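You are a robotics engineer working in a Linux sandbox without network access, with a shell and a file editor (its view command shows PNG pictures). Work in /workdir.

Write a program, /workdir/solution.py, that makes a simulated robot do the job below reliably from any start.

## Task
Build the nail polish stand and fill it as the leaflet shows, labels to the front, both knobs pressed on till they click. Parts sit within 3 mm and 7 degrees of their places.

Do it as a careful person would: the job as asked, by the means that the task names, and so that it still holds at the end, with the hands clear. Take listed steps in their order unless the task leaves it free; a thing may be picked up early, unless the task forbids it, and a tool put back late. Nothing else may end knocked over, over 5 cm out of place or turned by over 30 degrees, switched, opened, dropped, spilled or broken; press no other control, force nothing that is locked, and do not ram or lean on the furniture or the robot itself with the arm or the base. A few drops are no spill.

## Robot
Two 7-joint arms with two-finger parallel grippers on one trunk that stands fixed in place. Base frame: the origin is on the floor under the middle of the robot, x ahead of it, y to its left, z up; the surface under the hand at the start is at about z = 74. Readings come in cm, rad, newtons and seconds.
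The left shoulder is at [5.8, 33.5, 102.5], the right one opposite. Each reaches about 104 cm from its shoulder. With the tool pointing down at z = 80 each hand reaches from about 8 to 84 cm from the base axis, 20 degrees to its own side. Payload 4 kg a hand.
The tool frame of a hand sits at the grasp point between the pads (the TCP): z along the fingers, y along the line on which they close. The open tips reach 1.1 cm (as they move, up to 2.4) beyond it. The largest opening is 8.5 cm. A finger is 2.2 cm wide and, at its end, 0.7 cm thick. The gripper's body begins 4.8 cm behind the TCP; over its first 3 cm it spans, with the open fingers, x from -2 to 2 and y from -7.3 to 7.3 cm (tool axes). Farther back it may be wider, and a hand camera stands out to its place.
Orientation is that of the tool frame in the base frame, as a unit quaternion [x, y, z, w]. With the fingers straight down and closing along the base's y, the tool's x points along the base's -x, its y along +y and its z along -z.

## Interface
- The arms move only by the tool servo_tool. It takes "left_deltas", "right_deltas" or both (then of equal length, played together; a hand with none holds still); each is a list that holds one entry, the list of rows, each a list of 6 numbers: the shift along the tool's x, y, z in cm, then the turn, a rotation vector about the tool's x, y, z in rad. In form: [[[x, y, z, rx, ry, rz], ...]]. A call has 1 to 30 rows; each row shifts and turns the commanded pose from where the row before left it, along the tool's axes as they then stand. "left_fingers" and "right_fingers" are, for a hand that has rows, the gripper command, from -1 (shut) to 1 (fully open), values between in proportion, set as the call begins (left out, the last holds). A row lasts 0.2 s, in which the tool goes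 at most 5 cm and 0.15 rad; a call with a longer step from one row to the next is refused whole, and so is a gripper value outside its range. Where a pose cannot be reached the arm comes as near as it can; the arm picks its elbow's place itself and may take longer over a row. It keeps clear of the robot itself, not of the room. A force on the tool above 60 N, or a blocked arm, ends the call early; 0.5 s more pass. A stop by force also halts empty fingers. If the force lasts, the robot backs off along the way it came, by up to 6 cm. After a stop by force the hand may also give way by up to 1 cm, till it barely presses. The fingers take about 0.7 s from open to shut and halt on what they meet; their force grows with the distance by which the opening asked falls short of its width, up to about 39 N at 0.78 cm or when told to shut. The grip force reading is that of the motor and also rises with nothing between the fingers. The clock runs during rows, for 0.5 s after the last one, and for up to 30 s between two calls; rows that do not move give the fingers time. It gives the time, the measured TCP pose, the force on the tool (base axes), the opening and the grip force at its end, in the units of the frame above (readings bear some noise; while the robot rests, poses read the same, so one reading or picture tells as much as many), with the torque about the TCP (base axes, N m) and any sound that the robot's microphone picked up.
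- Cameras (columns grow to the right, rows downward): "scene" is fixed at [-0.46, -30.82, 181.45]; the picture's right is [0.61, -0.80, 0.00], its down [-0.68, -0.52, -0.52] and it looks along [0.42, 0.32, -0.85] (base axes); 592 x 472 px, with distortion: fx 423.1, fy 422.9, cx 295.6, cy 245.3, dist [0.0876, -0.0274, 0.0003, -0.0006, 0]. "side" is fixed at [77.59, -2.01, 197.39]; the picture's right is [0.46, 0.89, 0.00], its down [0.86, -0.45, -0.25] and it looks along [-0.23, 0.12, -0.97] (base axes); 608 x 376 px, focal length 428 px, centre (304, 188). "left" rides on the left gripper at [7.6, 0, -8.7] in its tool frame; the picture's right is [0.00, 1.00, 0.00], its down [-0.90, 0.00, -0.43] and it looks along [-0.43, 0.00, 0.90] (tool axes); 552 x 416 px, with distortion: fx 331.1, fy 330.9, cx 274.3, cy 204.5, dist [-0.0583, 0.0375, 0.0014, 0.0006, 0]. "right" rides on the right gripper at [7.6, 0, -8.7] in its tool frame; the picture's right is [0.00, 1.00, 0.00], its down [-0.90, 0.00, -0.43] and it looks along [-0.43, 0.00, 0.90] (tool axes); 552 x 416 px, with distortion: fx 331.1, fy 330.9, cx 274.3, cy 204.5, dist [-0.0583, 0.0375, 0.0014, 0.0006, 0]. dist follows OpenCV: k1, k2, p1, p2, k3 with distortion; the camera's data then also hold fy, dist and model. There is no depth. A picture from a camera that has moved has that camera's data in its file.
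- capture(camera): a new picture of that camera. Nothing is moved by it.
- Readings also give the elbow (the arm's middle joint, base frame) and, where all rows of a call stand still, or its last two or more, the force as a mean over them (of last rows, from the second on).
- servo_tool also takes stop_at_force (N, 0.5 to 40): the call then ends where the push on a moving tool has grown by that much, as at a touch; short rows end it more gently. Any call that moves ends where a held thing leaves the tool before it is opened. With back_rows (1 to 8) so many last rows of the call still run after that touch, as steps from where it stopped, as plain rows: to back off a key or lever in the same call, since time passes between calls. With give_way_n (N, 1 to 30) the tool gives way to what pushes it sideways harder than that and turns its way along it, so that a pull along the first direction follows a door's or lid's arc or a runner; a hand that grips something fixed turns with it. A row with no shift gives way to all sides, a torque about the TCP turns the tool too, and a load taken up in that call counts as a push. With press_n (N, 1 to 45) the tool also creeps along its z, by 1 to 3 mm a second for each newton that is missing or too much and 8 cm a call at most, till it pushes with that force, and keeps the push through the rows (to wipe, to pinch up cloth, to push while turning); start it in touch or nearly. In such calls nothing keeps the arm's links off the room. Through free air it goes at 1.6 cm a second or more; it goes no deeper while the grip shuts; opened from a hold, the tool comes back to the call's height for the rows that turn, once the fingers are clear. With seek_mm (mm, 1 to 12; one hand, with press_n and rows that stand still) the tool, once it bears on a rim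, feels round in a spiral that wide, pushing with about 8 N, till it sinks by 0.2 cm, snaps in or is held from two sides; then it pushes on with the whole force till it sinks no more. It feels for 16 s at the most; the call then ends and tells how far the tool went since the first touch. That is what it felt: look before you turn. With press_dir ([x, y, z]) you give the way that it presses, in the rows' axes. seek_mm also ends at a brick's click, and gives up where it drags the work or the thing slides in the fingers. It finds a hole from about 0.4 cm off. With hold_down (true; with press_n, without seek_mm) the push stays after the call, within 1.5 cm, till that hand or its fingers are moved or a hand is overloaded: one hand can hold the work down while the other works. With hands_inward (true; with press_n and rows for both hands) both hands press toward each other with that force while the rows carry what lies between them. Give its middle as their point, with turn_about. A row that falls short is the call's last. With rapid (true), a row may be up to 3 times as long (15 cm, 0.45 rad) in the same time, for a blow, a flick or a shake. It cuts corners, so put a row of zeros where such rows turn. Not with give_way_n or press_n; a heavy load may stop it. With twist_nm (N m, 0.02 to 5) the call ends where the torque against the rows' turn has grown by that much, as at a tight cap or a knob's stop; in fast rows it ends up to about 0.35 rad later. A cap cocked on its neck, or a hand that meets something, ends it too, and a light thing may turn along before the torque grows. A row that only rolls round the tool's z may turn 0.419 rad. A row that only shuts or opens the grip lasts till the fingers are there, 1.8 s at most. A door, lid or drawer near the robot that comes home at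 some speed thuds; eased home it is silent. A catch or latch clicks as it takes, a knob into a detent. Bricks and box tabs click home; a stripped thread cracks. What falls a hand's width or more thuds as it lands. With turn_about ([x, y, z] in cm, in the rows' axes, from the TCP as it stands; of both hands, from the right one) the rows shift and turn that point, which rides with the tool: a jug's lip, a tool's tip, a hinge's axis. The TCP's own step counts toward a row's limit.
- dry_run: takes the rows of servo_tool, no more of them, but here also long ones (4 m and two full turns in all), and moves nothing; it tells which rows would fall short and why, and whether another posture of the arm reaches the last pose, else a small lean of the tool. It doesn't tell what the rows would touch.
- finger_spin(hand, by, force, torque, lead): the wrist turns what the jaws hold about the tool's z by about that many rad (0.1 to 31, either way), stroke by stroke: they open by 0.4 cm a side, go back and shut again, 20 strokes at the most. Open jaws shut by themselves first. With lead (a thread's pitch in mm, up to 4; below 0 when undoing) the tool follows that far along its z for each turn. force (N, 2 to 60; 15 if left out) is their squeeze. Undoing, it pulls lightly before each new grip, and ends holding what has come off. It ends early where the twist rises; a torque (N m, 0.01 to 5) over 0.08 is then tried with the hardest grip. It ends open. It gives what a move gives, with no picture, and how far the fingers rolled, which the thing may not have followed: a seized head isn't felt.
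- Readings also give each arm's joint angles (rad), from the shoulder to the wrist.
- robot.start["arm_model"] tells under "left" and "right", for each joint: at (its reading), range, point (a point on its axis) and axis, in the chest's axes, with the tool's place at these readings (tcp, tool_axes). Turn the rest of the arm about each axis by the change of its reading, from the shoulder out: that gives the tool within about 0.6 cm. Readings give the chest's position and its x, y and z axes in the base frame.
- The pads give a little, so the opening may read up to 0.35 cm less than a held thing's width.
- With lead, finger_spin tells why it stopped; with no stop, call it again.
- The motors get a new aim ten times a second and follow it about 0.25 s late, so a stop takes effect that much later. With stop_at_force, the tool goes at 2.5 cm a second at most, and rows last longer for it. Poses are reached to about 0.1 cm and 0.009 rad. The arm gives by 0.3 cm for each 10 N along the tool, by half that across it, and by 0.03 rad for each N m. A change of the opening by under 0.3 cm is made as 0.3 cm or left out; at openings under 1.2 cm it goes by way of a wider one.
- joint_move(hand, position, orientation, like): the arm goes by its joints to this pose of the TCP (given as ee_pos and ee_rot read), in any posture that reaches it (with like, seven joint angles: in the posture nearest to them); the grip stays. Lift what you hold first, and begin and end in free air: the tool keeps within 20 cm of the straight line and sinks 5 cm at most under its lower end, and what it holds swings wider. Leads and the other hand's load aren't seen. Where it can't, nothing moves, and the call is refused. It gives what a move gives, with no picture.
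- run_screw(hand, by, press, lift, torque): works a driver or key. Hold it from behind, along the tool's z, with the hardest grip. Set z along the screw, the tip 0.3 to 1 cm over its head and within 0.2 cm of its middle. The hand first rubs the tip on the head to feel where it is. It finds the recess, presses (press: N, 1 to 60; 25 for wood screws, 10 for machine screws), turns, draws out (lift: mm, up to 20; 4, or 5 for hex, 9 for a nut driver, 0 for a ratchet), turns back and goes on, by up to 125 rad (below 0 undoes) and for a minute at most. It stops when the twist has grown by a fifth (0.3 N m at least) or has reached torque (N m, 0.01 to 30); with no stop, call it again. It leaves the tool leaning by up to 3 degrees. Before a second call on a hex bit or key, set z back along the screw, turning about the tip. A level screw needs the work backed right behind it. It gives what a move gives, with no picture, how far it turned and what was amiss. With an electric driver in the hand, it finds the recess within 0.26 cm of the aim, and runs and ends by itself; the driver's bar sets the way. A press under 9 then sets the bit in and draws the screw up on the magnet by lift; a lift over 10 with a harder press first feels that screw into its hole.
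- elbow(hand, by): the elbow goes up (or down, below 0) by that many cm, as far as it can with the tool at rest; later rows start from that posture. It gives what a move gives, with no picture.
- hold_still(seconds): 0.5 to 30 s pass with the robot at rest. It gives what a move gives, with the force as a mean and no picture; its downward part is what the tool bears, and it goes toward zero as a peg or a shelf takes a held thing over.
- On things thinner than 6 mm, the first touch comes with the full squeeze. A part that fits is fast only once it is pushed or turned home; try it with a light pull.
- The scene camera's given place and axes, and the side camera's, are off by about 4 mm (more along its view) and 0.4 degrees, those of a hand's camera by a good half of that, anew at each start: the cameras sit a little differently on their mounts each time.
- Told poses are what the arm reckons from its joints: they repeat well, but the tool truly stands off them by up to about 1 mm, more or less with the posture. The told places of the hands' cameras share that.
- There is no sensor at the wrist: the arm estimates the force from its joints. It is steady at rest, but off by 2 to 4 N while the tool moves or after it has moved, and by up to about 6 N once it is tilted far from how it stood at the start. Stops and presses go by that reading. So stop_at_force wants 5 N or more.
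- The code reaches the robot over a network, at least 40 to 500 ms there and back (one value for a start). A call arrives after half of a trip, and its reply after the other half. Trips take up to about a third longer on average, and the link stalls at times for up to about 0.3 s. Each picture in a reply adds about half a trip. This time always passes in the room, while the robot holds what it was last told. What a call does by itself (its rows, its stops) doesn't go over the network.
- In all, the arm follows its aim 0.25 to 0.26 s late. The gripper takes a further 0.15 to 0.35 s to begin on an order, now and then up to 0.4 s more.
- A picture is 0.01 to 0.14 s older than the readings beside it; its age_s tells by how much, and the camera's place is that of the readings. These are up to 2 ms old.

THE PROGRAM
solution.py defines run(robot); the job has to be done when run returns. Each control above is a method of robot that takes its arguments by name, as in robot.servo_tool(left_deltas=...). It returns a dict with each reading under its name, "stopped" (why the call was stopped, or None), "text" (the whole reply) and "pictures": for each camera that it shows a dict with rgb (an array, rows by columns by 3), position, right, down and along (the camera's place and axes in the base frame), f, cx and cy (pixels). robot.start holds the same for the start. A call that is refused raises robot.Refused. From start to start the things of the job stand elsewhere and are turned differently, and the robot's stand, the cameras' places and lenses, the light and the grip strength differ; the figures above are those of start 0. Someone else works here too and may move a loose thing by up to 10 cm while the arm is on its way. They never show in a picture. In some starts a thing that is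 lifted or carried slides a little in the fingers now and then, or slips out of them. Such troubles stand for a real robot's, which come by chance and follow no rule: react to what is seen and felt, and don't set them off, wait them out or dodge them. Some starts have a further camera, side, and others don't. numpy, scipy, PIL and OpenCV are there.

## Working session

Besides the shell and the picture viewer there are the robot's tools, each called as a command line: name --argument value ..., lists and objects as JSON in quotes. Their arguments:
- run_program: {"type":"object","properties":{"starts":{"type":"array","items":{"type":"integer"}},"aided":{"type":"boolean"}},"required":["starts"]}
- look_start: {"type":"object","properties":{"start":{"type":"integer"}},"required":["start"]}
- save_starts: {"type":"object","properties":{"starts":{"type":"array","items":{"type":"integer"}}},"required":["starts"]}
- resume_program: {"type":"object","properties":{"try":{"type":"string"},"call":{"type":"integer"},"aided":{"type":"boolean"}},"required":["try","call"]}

Start 0 reads:
clock: 0.0
left_ee_pos: [48.52, 24.56, 104.87]
left_ee_rot: [0.0, 1.0, 0.0, 0.001]
left_force: [0.0, 0.0, 0.0]
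left_moment: [0.0, 0.0, 0.0]
left_grip_width: 8.53
left_grasp_force: 0.1
left_joint angles: [-0.339, 0.408, -0.796, 1.464, 0.293, 1.389, 2.674]
left_elbow: [21.11, 39.08, 141.3]
right_ee_pos: [55.8, -28.61, 98.37]
right_ee_rot: [0.0, 1.0, 0.0, 0.0]
right_force: [0.0, 0.0, 0.0]
right_moment: [0.0, 0.0, 0.0]
right_grip_width: 8.53
right_grasp_force: 0.1
right_joint angles: [-0.471, 0.733, -1.075, 1.372, 0.639, 1.405, 2.55]
right_elbow: [30.3, -46.39, 134.12]
chest position: [0.0, 0.01, 102.49]
chest axes: [[1.0, 0.0, 0.0], [0.0, 1.0, 0.0], [0.0, 0.0, 1.0]]
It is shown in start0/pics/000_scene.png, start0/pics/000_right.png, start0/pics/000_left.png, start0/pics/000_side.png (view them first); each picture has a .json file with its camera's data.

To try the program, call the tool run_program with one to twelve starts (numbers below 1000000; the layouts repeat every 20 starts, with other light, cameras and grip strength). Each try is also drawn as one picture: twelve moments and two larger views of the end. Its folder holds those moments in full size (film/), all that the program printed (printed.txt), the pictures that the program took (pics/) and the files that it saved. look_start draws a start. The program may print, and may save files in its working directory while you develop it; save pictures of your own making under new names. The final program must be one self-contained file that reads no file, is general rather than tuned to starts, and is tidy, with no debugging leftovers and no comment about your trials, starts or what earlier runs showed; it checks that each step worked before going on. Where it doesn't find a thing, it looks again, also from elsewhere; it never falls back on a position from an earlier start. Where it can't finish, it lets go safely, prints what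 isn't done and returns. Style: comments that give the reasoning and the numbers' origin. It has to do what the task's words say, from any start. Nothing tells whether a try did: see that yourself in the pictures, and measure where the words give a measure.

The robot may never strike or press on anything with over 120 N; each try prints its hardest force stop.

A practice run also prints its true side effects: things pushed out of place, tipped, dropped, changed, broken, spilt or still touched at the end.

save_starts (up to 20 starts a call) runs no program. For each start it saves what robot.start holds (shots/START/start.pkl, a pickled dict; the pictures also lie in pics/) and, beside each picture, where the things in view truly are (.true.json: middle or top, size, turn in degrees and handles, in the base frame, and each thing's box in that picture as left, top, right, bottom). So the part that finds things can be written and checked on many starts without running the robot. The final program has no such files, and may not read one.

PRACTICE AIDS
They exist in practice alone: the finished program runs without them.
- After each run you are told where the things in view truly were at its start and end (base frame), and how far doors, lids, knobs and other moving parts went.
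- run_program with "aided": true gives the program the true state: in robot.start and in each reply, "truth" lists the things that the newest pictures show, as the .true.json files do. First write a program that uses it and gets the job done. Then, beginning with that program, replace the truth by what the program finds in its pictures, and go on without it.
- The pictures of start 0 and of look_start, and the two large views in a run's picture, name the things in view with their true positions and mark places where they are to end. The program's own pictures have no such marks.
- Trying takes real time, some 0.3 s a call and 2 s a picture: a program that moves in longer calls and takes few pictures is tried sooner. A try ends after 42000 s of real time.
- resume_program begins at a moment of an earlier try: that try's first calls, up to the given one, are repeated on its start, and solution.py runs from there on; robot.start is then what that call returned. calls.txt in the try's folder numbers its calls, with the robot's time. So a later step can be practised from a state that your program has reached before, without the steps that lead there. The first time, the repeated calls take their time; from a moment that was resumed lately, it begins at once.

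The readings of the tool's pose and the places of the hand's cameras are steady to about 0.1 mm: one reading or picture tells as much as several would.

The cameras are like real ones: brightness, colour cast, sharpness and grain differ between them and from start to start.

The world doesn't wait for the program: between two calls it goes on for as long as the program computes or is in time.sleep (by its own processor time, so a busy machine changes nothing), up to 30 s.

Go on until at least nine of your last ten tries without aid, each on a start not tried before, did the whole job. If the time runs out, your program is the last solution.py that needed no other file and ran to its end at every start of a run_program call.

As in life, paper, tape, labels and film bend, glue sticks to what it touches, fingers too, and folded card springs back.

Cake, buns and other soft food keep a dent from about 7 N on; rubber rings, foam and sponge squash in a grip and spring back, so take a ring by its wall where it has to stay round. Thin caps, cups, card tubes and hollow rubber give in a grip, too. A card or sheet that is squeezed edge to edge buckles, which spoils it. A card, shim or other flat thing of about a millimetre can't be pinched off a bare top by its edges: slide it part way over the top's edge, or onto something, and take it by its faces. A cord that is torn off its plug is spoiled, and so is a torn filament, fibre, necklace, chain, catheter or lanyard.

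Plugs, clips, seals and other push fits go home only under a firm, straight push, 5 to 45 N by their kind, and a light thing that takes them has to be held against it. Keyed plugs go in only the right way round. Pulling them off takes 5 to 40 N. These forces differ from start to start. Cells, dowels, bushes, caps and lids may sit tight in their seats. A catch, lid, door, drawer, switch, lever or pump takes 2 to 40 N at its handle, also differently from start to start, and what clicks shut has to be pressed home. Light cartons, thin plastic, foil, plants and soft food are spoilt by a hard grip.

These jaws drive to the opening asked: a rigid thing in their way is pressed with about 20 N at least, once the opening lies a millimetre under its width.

```bash
cd /workdir; ls -laR . | head -60; cat start0/pics/*.json; nproc; python3 -c "import cv2,scipy,numpy;print(cv2.__version__,scipy.__version__,numpy.__version__)"
```

```text
.:
total 16
drwxr-xr-x  4 agent agent 4096 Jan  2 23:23 .
drwxr-xr-x 22 root  root  4096 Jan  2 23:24 ..
drwxr-xr-x  2 agent agent 4096 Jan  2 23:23 pics
drwxr-xr-x  3 agent agent 4096 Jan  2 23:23 start0

./pics:
total 8
drwxr-xr-x 2 agent agent 4096 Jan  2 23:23 .
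drwxr-xr-x 4 agent agent 4096 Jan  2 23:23 ..

./start0:
total 12
drwxr-xr-x 3 agent agent 4096 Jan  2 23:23 .
drwxr-xr-x 4 agent agent 4096 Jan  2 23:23 ..
drwxr-xr-x 2 agent agent 4096 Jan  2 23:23 pics

./start0/pics:
total 1400
drwxr-xr-x 2 agent agent   4096 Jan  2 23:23 .
drwxr-xr-x 3 agent agent   4096 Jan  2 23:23 ..
-rw-r--r-- 1 agent agent    270 Jan  1  1970 000_left.json
-rw-r--r-- 1 agent agent 255952 Jan  1  1970 000_left.png
-rw-r--r-- 1 agent agent    272 Jan  1  1970 000_right.json
-rw-r--r-- 1 agent agent 293639 Jan  1  1970 000_right.png
-rw-r--r-- 1 agent agent    276 Jan  1  1970 000_scene.json
-rw-r--r-- 1 agent agent 434311 Jan  1  1970 000_scene.png
-rw-r--r-- 1 agent agent    194 Jan  1  1970 000_side.json
-rw-r--r-- 1 agent agent 414450 Jan  1  1970 000_side.png
{"position": [41.02, 24.56, 113.56], "right": [-0.0008, 1.0, 0.0006], "down": [0.9016, 0.0005, 0.4325], "along": [0.4325, 0.001, -0.9016], "f": 331.1, "cx": 274.3, "cy": 204.5, "fy": 330.9, "dist": [-0.0583, 0.0375, 0.0014, 0.0006, 0], "model": "radial", "age_s": 0.037}{"position": [48.23, -28.73, 107.02], "right": [-0.0002, 1.0, 0.0007], "down": [0.9022, -0.0001, 0.4315], "along": [0.4315, 0.0007, -0.9022], "f": 331.1, "cx": 274.3, "cy": 204.5, "fy": 330.9, "dist": [-0.0583, 0.0375, 0.0014, 0.0006, 0], "model": "radial", "age_s": 0.03}{"position": [-0.46, -30.82, 181.45], "right": [0.6061, -0.7954, 0.0], "down": [-0.6773, -0.5161, -0.5244], "along": [0.4171, 0.3178, -0.8515], "f": 423.1, "cx": 295.6, "cy": 245.3, "fy": 422.9, "dist": [0.0876, -0.0274, 0.0003, -0.0006, 0], "model": "radial", "age_s": 0.105}{"position": [77.59, -2.01, 197.39], "right": [0.4621, 0.8868, 0.0], "down": [0.8576, -0.4469, -0.2545], "along": [-0.2257, 0.1176, -0.9671], "f": 427.7, "cx": 304.0, "cy": 188.0, "age_s":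 0.06}2
4.12.0 1.16.1 2.3.5
```

View /workdir/start0/pics/000_scene.png

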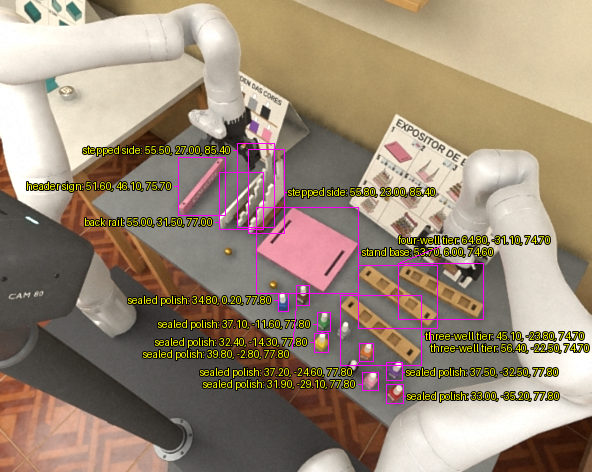

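View /workdir/start0/pics/000_right.png

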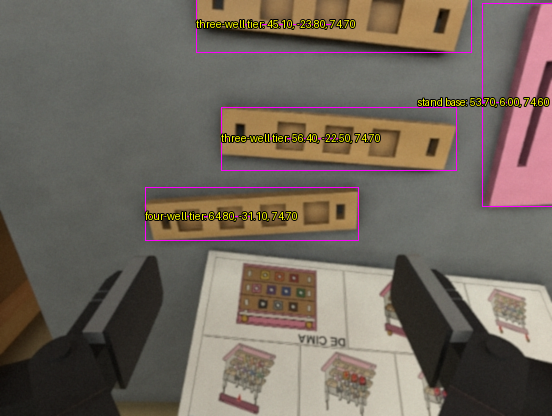

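View /workdir/start0/pics/000_left.png

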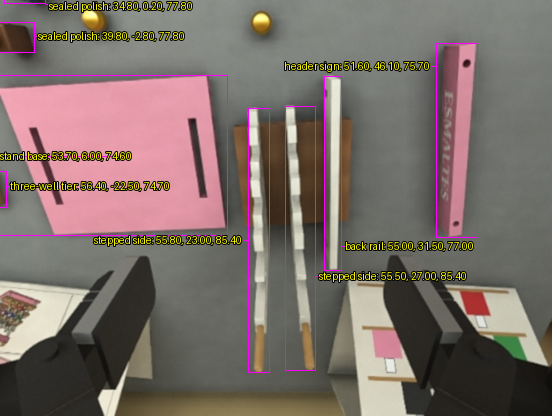

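View /workdir/start0/pics/000_side.png

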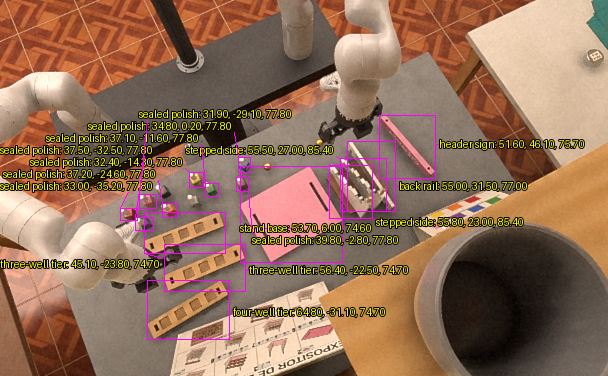

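save_starts --starts '[0,1,2,3,4,5,6,7,8,9,10,11,12,13,14,15,16,17,18,19]'

```text
shots/0: start.pkl, pics/000_scene.true.json, pics/000_right.true.json, pics/000_left.true.json, pics/000_side.true.json
shots/1: start.pkl, pics/000_scene.true.json, pics/000_right.true.json, pics/000_left.true.json, pics/000_side.true.json
shots/2: start.pkl, pics/000_scene.true.json, pics/000_right.true.json, pics/000_left.true.json, pics/000_side.true.json
shots/3: start.pkl, pics/000_scene.true.json, pics/000_right.true.json, pics/000_left.true.json, pics/000_side.true.json
shots/4: start.pkl, pics/000_scene.true.json, pics/000_right.true.json, pics/000_left.true.json, pics/000_side.true.json
shots/5: start.pkl, pics/000_scene.true.json, pics/000_right.true.json, pics/000_left.true.json, pics/000_side.true.json
shots/6: start.pkl, pics/000_scene.true.json, pics/000_right.true.json, pics/000_left.true.json, pics/000_side.true.json
shots/7: start.pkl, pics/000_scene.true.json, pics/000_right.true.json, pics/000_left.true.json, pics/000_side.true.json
shots/8: start.pkl, pics/000_scene.true.json, pics/000_right.true.json, pics/000_left.true.json, pics/000_side.true.json
shots/9: start.pkl, pics/000_scene.true.json, pics/000_right.true.json, pics/000_left.true.json, pics/000_side.true.json
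shots/10: start.pkl, pics/000_scene.true.json, pics/000_right.true.json, pics/000_left.true.json, pics/000_side.true.json
shots/11: start.pkl, pics/000_scene.true.json, pics/000_right.true.json, pics/000_left.true.json, pics/000_side.true.json
shots/12: start.pkl, pics/000_scene.true.json, pics/000_right.true.json, pics/000_left.true.json, pics/000_side.true.json
shots/13: start.pkl, pics/000_scene.true.json, pics/000_right.true.json, pics/000_left.true.json, pics/000_side.true.json
shots/14: start.pkl, pics/000_scene.true.json, pics/000_right.true.json, pics/000_left.true.json, pics/000_side.true.json
shots/15: start.pkl, pics/000_scene.true.json, pics/000_right.true.json, pics/000_left.true.json, pics/000_side.true.json
shots/16: start.pkl, pics/000_scene.true.json, pics/000_right.true.json, pics/000_left.true.json, pics/000_side.true.json
shots/17: start.pkl, pics/000_scene.true.json, pics/000_right.true.json, pics/000_left.true.json, pics/000_side.true.json
shots/18: start.pkl, pics/000_scene.true.json, pics/000_right.true.json, pics/000_left.true.json, pics/000_side.true.json
shots/19: start.pkl, pics/000_scene.true.json, pics/000_right.true.json, pics/000_left.true.json, pics/000_side.true.json
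```

```bash
cd /workdir; ls shots/0 shots/0/pics; cat shots/0/pics/000_scene.true.json; echo; python3 -c "
import pickle
d=pickle.load(open('shots/0/start.pkl','rb'))
for k,v in d.items():
    if k=='pictures':
        for c,p in v.items(): print(c,{a:(b.shape if a=='rgb' else b) for a,b in p.items()})
    else: print(k,v)
"
```

```text
shots/0:
pics
start.pkl

shots/0/pics:
000_left.json
000_left.png
000_left.true.json
000_right.json
000_right.png
000_right.true.json
000_scene.json
000_scene.png
000_scene.true.json
000_side.json
000_side.png
000_side.true.json
{"time_s": 0.0, "things": [{"name": "stand base", "centre": [53.7, 6.0, 74.6], "size": [23.6, 19.0, 1.2], "yaw": -87.0, "tilt": 0, "foot_top_z": [74.0, 75.2], "box": [256, 207, 358, 293]}, {"name": "stepped side", "centre": [55.8, 23.0, 85.4], "size": [0.9, 17.4, 21.4], "yaw": -86.0, "tilt": 0, "foot_top_z": [74.7, 96.1], "box": [248, 149, 284, 233]}, {"name": "stepped side", "centre": [55.5, 27.0, 85.4], "size": [0.9, 17.4, 21.4], "yaw": -86.0, "tilt": 0, "foot_top_z": [74.7, 96.1], "box": [237, 143, 274, 227]}, {"name": "back rail", "centre": [55.0, 31.5, 77.0], "size": [22.6, 0.9, 5.0], "yaw": 4.0, "tilt": 0, "foot_top_z": [74.5, 79.5], "box": [219, 172, 263, 229]}, {"name": "header sign", "centre": [51.6, 46.1, 75.7], "size": [22.6, 1.6, 3.4], "yaw": -170.0, "tilt": 0, "foot_top_z": [74.0, 77.4], "box": [178, 157, 225, 215]}, {"name": "three-well tier", "centre": [45.1, -23.8, 74.7], "size": [22.6, 4.4, 1.4], "yaw": -95.0, "tilt": 0, "foot_top_z": [74.0, 75.4], "box": [340, 295, 421, 365]}, {"name": "sealed polish", "centre": [33.0, -35.2, 77.8], "size": [2.6, 2.6, 7.6], "yaw": -105.0, "tilt": 0, "foot_top_z": [74.0, 81.6], "box": [386, 384, 403, 403]}, {"name": "sealed polish", "centre": [37.2, -24.6, 77.8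], "size": [2.6, 2.6, 7.6], "yaw": -78.0, "tilt": 0, "foot_top_z": [74.0, 81.6], "box": [359, 343, 373, 361]}, {"name": "sealed polish", "centre": [32.4, -14.3, 77.8], "size": [2.6, 2.6, 7.6], "yaw": 90.0, "tilt": 0, "foot_top_z": [74.0, 81.6], "box": [314, 333, 328, 352]}, {"name": "four-well tier", "centre": [64.8, -31.1, 74.7], "size": [22.6, 4.4, 1.4], "yaw": 93.0, "tilt": 0, "foot_top_z": [74.0, 75.4], "box": [398, 263, 483, 319]}, {"name": "sealed polish", "centre": [37.1, -11.6, 77.8], "size": [2.6, 2.6, 7.6], "yaw": -92.0, "tilt": 0, "foot_top_z": [74.0, 81.6], "box": [317, 312, 330, 331]}, {"name": "sealed polish", "centre": [34.8, 0.2, 77.8], "size": [2.6, 2.6, 7.6], "yaw": 121.0, "tilt": 0, "foot_top_z": [74.0, 81.6], "box": [278, 293, 288, 311]}, {"name": "sealed polish", "centre": [37.5, -32.5, 77.8], "size": [2.6, 2.6, 7.6], "yaw": -85.0, "tilt": 0, "foot_top_z": [74.0, 81.6], "box": [386, 362, 402, 380]}, {"name": "sealed polish", "centre": [31.9, -29.1, 77.8], "size": [2.6, 2.6, 7.6], "yaw": -95.0, "tilt": 0, "foot_top_z": [74.0, 81.6], "box": [362, 372, 378, 390]}, {"name": "three-well tier", "centre": [56.4, -22.5, 74.7], "size": [22.6, 4.4, 1.4], "yaw": 86.0, "tilt": 0, "foot_top_z": [74.0, 75.4], "box": [358, 265, 437, 328]}, {"name": "sealed polish", "centre": [39.8, -2.8, 77.8], "size": [2.6, 2.6, 7.6], "yaw": -89.0, "tilt": 0, "foot_top_z": [74.0, 81.6], "box": [296, 285, 309, 305]}]}
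stopped None
text clock: 0.0
left_ee_pos: [48.52, 24.56, 104.87]
left_ee_rot: [0.0, 1.0, 0.0, 0.001]
left_force: [0.0, 0.0, 0.0]
left_moment: [0.0, 0.0, 0.0]
left_grip_width: 8.53
left_grasp_force: 0.1
left_joint angles: [-0.339, 0.408, -0.796, 1.464, 0.293, 1.389, 2.674]
left_elbow: [21.11, 39.08, 141.3]
right_ee_pos: [55.8, -28.61, 98.37]
right_ee_rot: [0.0, 1.0, 0.0, 0.0]
right_force: [0.0, 0.0, 0.0]
right_moment: [0.0, 0.0, 0.0]
right_grip_width: 8.53
right_grasp_force: 0.1
right_joint angles: [-0.471, 0.733, -1.075, 1.372, 0.639, 1.405, 2.55]
right_elbow: [30.3, -46.39, 134.12]
chest position: [0.0, 0.01, 102.49]
chest axes: [[1.0, 0.0, 0.0], [0.0, 1.0, 0.0], [0.0, 0.0, 1.0]]
clock 0.0
left_ee_pos [48.52, 24.56, 104.87]
left_ee_rot [0.0, 1.0, 0.0, 0.001]
left_force [0.0, 0.0, 0.0]
left_moment [0.0, 0.0, 0.0]
left_grip_width 8.53
left_grasp_force 0.1
left_joint angles [-0.339, 0.408, -0.796, 1.464, 0.293, 1.389, 2.674]
left_elbow [21.11, 39.08, 141.3]
right_ee_pos [55.8, -28.61, 98.37]
right_ee_rot [0.0, 1.0, 0.0, 0.0]
right_force [0.0, 0.0, 0.0]
right_moment [0.0, 0.0, 0.0]
right_grip_width 8.53
right_grasp_force 0.1
right_joint angles [-0.471, 0.733, -1.075, 1.372, 0.639, 1.405, 2.55]
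right_elbow [30.3, -46.39, 134.12]
chest position [0.0, 0.01, 102.49]
chest axes [[1.0, 0.0, 0.0], [0.0, 1.0, 0.0], [0.0, 0.0, 1.0]]
scene {'position': array([ -0.46, -30.82, 181.45]), 'right': array([ 0.6061, -0.7954,  0.    ]), 'down': array([-0.6773, -0.5161, -0.5244]), 'along': array([ 0.4171,  0.3178, -0.8515]), 'f': 423.1, 'cx': 295.6, 'cy': 245.3, 'fy': 422.9, 'dist': array([ 0.0876, -0.0274,  0.0003, -0.0006,  0.    ]), 'model': 'radial', 'age_s': 0.105, 'rgb': (472, 592, 3)}
right {'position': array([ 48.23, -28.73, 107.02]), 'right': array([-2.e-04,  1.e+00,  7.e-04]), 'down': array([ 9.022e-01, -1.000e-04,  4.315e-01]), 'along': array([ 4.315e-01,  7.000e-04, -9.022e-01]), 'f': 331.1, 'cx': 274.3, 'cy': 204.5, 'fy': 330.9, 'dist': array([-0.0583,  0.0375,  0.0014,  0.0006,  0.    ]), 'model': 'radial', 'age_s': 0.03, 'rgb': (416, 552, 3)}
left {'position': array([ 41.02,  24.56, 113.56]), 'right': array([-8.e-04,  1.e+00,  6.e-04]), 'down': array([9.016e-01, 5.000e-04, 4.325e-01]), 'along': array([ 0.4325,  0.001 , -0.9016]), 'f': 331.1, 'cx': 274.3, 'cy': 204.5, 'fy': 330.9, 'dist': array([-0.0583,  0.0375,  0.0014,  0.0006,  0.    ]), 'model': 'radial', 'age_s': 0.037, 'rgb': (416, 552, 3)}
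side {'position': array([ 77.59,  -2.01, 197.39]), 'right': array([0.4621, 0.8868, 0.    ]), 'down': array([ 0.8576, -0.4469, -0.2545]), 'along': array([-0.2257,  0.1176, -0.9671]), 'f': 427.7, 'cx': 304.0, 'cy': 188.0, 'age_s': 0.06, 'rgb': (376, 608, 3)}
arm_model {'left': {'at': [-0.33842, 0.40858, -0.795, 1.46433, 0.29304, 1.38998, 2.6735], 'range': [[-3.05433, 3.05433], [-2.19911, 2.19911], [-3.05433, 3.05433], [0.03491, 2.53073], [-3.05433, 3.05433], [-2.04204, 2.04204], [-3.05433, 3.05433]], 'point': [[6.0, 33.0, -12.84], [5.82, 33.51, 0.0], [13.49, 36.88, 19.31], [21.13, 39.1, 38.79], [39.19, 29.29, 35.24], [48.49, 24.58, 33.35], [48.5, 24.57, 16.6]], 'axis': [[0.0, 0.0, -1.0], [-0.3319, 0.9433, 0.0], [0.3747, 0.1319, 0.9177], [0.3856, 0.878, -0.2836], [0.8782, -0.4435, -0.179], [0.4509, 0.8926, 0.0006], [0.0011, 0.0002, -1.0]], 'slides': [False, False, False, False, False, False, False], 'tcp': [48.51, 24.57, 2.4], 'tool_axes': [[-1.0, -0.0003, -0.0011], [-0.0003, 1.0, 0.0001], [0.0011, 0.0002, -1.0]]}, 'right': {'at': [-0.47211, 0.73286, -1.07477, 1.37131, 0.63931, 1.40499, 2.55028], 'range': [[-3.05433, 3.05433], [-2.19911, 2.19911], [-3.05433, 3.05433], [0.03491, 2.53073], [-3.05433, 3.05433], [-2.04204, 2.04204], [-3.05433, 3.05433]], 'point': [[6.0, -33.0, -12.84], [5.76, -33.48, 0.0], [18.0, -40.45, 15.64], [30.3, -46.39, 31.65], [47.14, -34.47, 28.59], [55.8, -28.63, 26.85], [55.8, -28.62, 10.1]], 'axis': [[0.0, 0.0, 1.0], [0.4548, 0.8906, 0.0], [-0.5958, 0.3042, -0.7433], [-0.3657, 0.7212, 0.5884], [-0.8189, -0.5497, 0.1647], [-0.5574, 0.8303, -0.0001], [-0.0003, -0.0001, 1.0]], 'slides': [False, False, False, False, False, False, False], 'tcp': [55.8, -28.61, -4.1], 'tool_axes': [[-1.0, 0.0002, -0.0003], [0.0002, 1.0, 0.0001], [0.0003, 0.0001, -1.0]]}}
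```

```bash
cd /workdir; mkdir -p tmp; python3 -c "
import pickle,cv2,numpy as np
for g in range(5):
    ims=[]
    for s in range(g*4,g*4+4):
        d=pickle.load(open(f'shots/{s}/start.pkl','rb'))
        im=d['pictures']['scene']['rgb'][:,:,::-1]
        print(s,{c:p['rgb'].shape for c,p in d['pictures'].items()}, d['pictures']['left']['f'], d['left_ee_pos'],d['right_ee_pos'],d['chest position'])
        c=np.zeros((560,720,3),np.uint8); h,w=im.shape[:2]; c[:min(h,560),:min(w,720)]=im[:560,:720]
        cv2.putText(c,str(s),(10,30),0,1,(0,0,255),2); ims.append(c)
    cv2.imwrite(f'tmp/sc{g}.png',np.vstack([np.hstack(ims[:2]),np.hstack(ims[2:])]))
"
```

```text
0 {'scene': (472, 592, 3), 'right': (416, 552, 3), 'left': (416, 552, 3), 'side': (376, 608, 3)} 331.1 [48.52, 24.56, 104.87] [55.8, -28.61, 98.37] [0.0, 0.01, 102.49]
1 {'scene': (472, 592, 3), 'right': (416, 552, 3), 'left': (416, 552, 3), 'side': (376, 608, 3)} 331.1 [44.8, 10.24, 106.47] [45.1, -30.42, 102.79] [-0.01, -0.03, 102.48]
2 {'scene': (472, 592, 3), 'right': (416, 552, 3), 'left': (416, 552, 3), 'side': (376, 608, 3)} 331.1 [49.54, 22.31, 98.9] [43.53, -14.76, 106.8] [-0.0, 0.0, 102.48]
3 {'scene': (472, 592, 3), 'right': (416, 552, 3), 'left': (416, 552, 3), 'side': (376, 608, 3)} 331.1 [37.46, -3.69, 108.32] [45.51, -43.17, 104.15] [-0.0, -0.0, 102.49]
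4 {'scene': (472, 592, 3), 'right': (416, 552, 3), 'left': (416, 552, 3), 'side': (376, 608, 3)} 331.1 [52.68, 13.19, 98.96] [42.33, -17.94, 107.98] [0.01, -0.0, 102.48]
5 {'scene': (472, 592, 3), 'right': (416, 552, 3), 'left': (416, 552, 3), 'side': (376, 608, 3)} 331.1 [47.68, 26.1, 107.21] [53.47, -9.78, 99.85] [0.02, -0.01, 102.49]
6 {'scene': (472, 592, 3), 'right': (416, 552, 3), 'left': (416, 552, 3), 'side': (376, 608, 3)} 331.1 [53.77, 7.86, 101.65] [49.72, -38.23, 104.94] [-0.01, 0.01, 102.49]
7 {'scene': (472, 592, 3), 'right': (416, 552, 3), 'left': (416, 552, 3), 'side': (376, 608, 3)} 331.1 [42.37, 17.95, 106.17] [51.9, -15.91, 99.58] [-0.0, -0.01, 102.48]
8 {'scene': (472, 592, 3), 'right': (416, 552, 3), 'left': (416, 552, 3), 'side': (376, 608, 3)} 331.1 [50.77, 19.25, 100.01] [50.36, -20.38, 99.64] [-0.0, 0.02, 102.48]
9 {'scene': (472, 592, 3), 'right': (416, 552, 3), 'left': (416, 552, 3), 'side': (376, 608, 3)} 331.1 [48.83, 23.85, 106.52] [52.96, -12.52, 98.02] [0.0, 0.0, 102.48]
10 {'scene': (472, 592, 3), 'right': (416, 552, 3), 'left': (416, 552, 3), 'side': (376, 608, 3)} 331.1 [49.25, 23.02, 106.03] [48.76, -23.99, 103.22] [0.0, 0.01, 102.49]
11 {'scene': (472, 592, 3), 'right': (416, 552, 3), 'left': (416, 552, 3), 'side': (376, 608, 3)} 331.1 [50.03, 21.2, 98.59] [49.69, -22.08, 101.05] [0.0, -0.01, 102.49]
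12 {'scene': (472, 592, 3), 'right': (416, 552, 3), 'left': (416, 552, 3), 'side': (376, 608, 3)} 331.1 [37.67, 1.1, 105.18] [41.7, -45.39, 107.58] [-0.01, 0.01, 102.48]
13 {'scene': (472, 592, 3), 'right': (416, 552, 3), 'left': (416, 552, 3), 'side': (376, 608, 3)} 331.1 [45.45, 7.01, 102.2] [41.18, -35.52, 108.25] [0.0, -0.0, 102.47]
14 {'scene': (472, 592, 3), 'right': (416, 552, 3), 'left': (416, 552, 3), 'side': (376, 608, 3)} 331.1 [51.08, 18.54, 99.64] [50.82, -19.29, 102.83] [-0.01, 0.01, 102.48]
15 {'scene': (472, 592, 3), 'right': (416, 552, 3), 'left': (416, 552, 3), 'side': (376, 608, 3)} 331.1 [50.54, 19.85, 99.66] [49.88, -21.67, 99.5] [0.0, -0.01, 102.49]
16 {'scene': (472, 592, 3), 'right': (416, 552, 3), 'left': (416, 552, 3), 'side': (376, 608, 3)} 331.1 [49.03, 23.39, 102.22] [50.25, -20.78, 104.35] [0.01, -0.01, 102.47]
17 {'scene': (472, 592, 3), 'right': (416, 552, 3), 'left': (416, 552, 3), 'side': (376, 608, 3)} 331.1 [49.0, 23.41, 107.07] [49.86, -21.5, 105.31] [0.01, -0.01, 102.47]
18 {'scene': (472, 592, 3), 'right': (416, 552, 3), 'left': (416, 552, 3), 'side': (376, 608, 3)} 331.1 [43.96, 13.46, 105.09] [48.8, -23.97, 106.61] [-0.01, -0.01, 102.46]
19 {'scene': (472, 592, 3), 'right': (416, 552, 3), 'left': (416, 552, 3), 'side': (376, 608, 3)} 331.1 [47.88, 25.71, 102.13] [51.86, -16.09, 100.3] [-0.02, 0.02, 102.48]
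```

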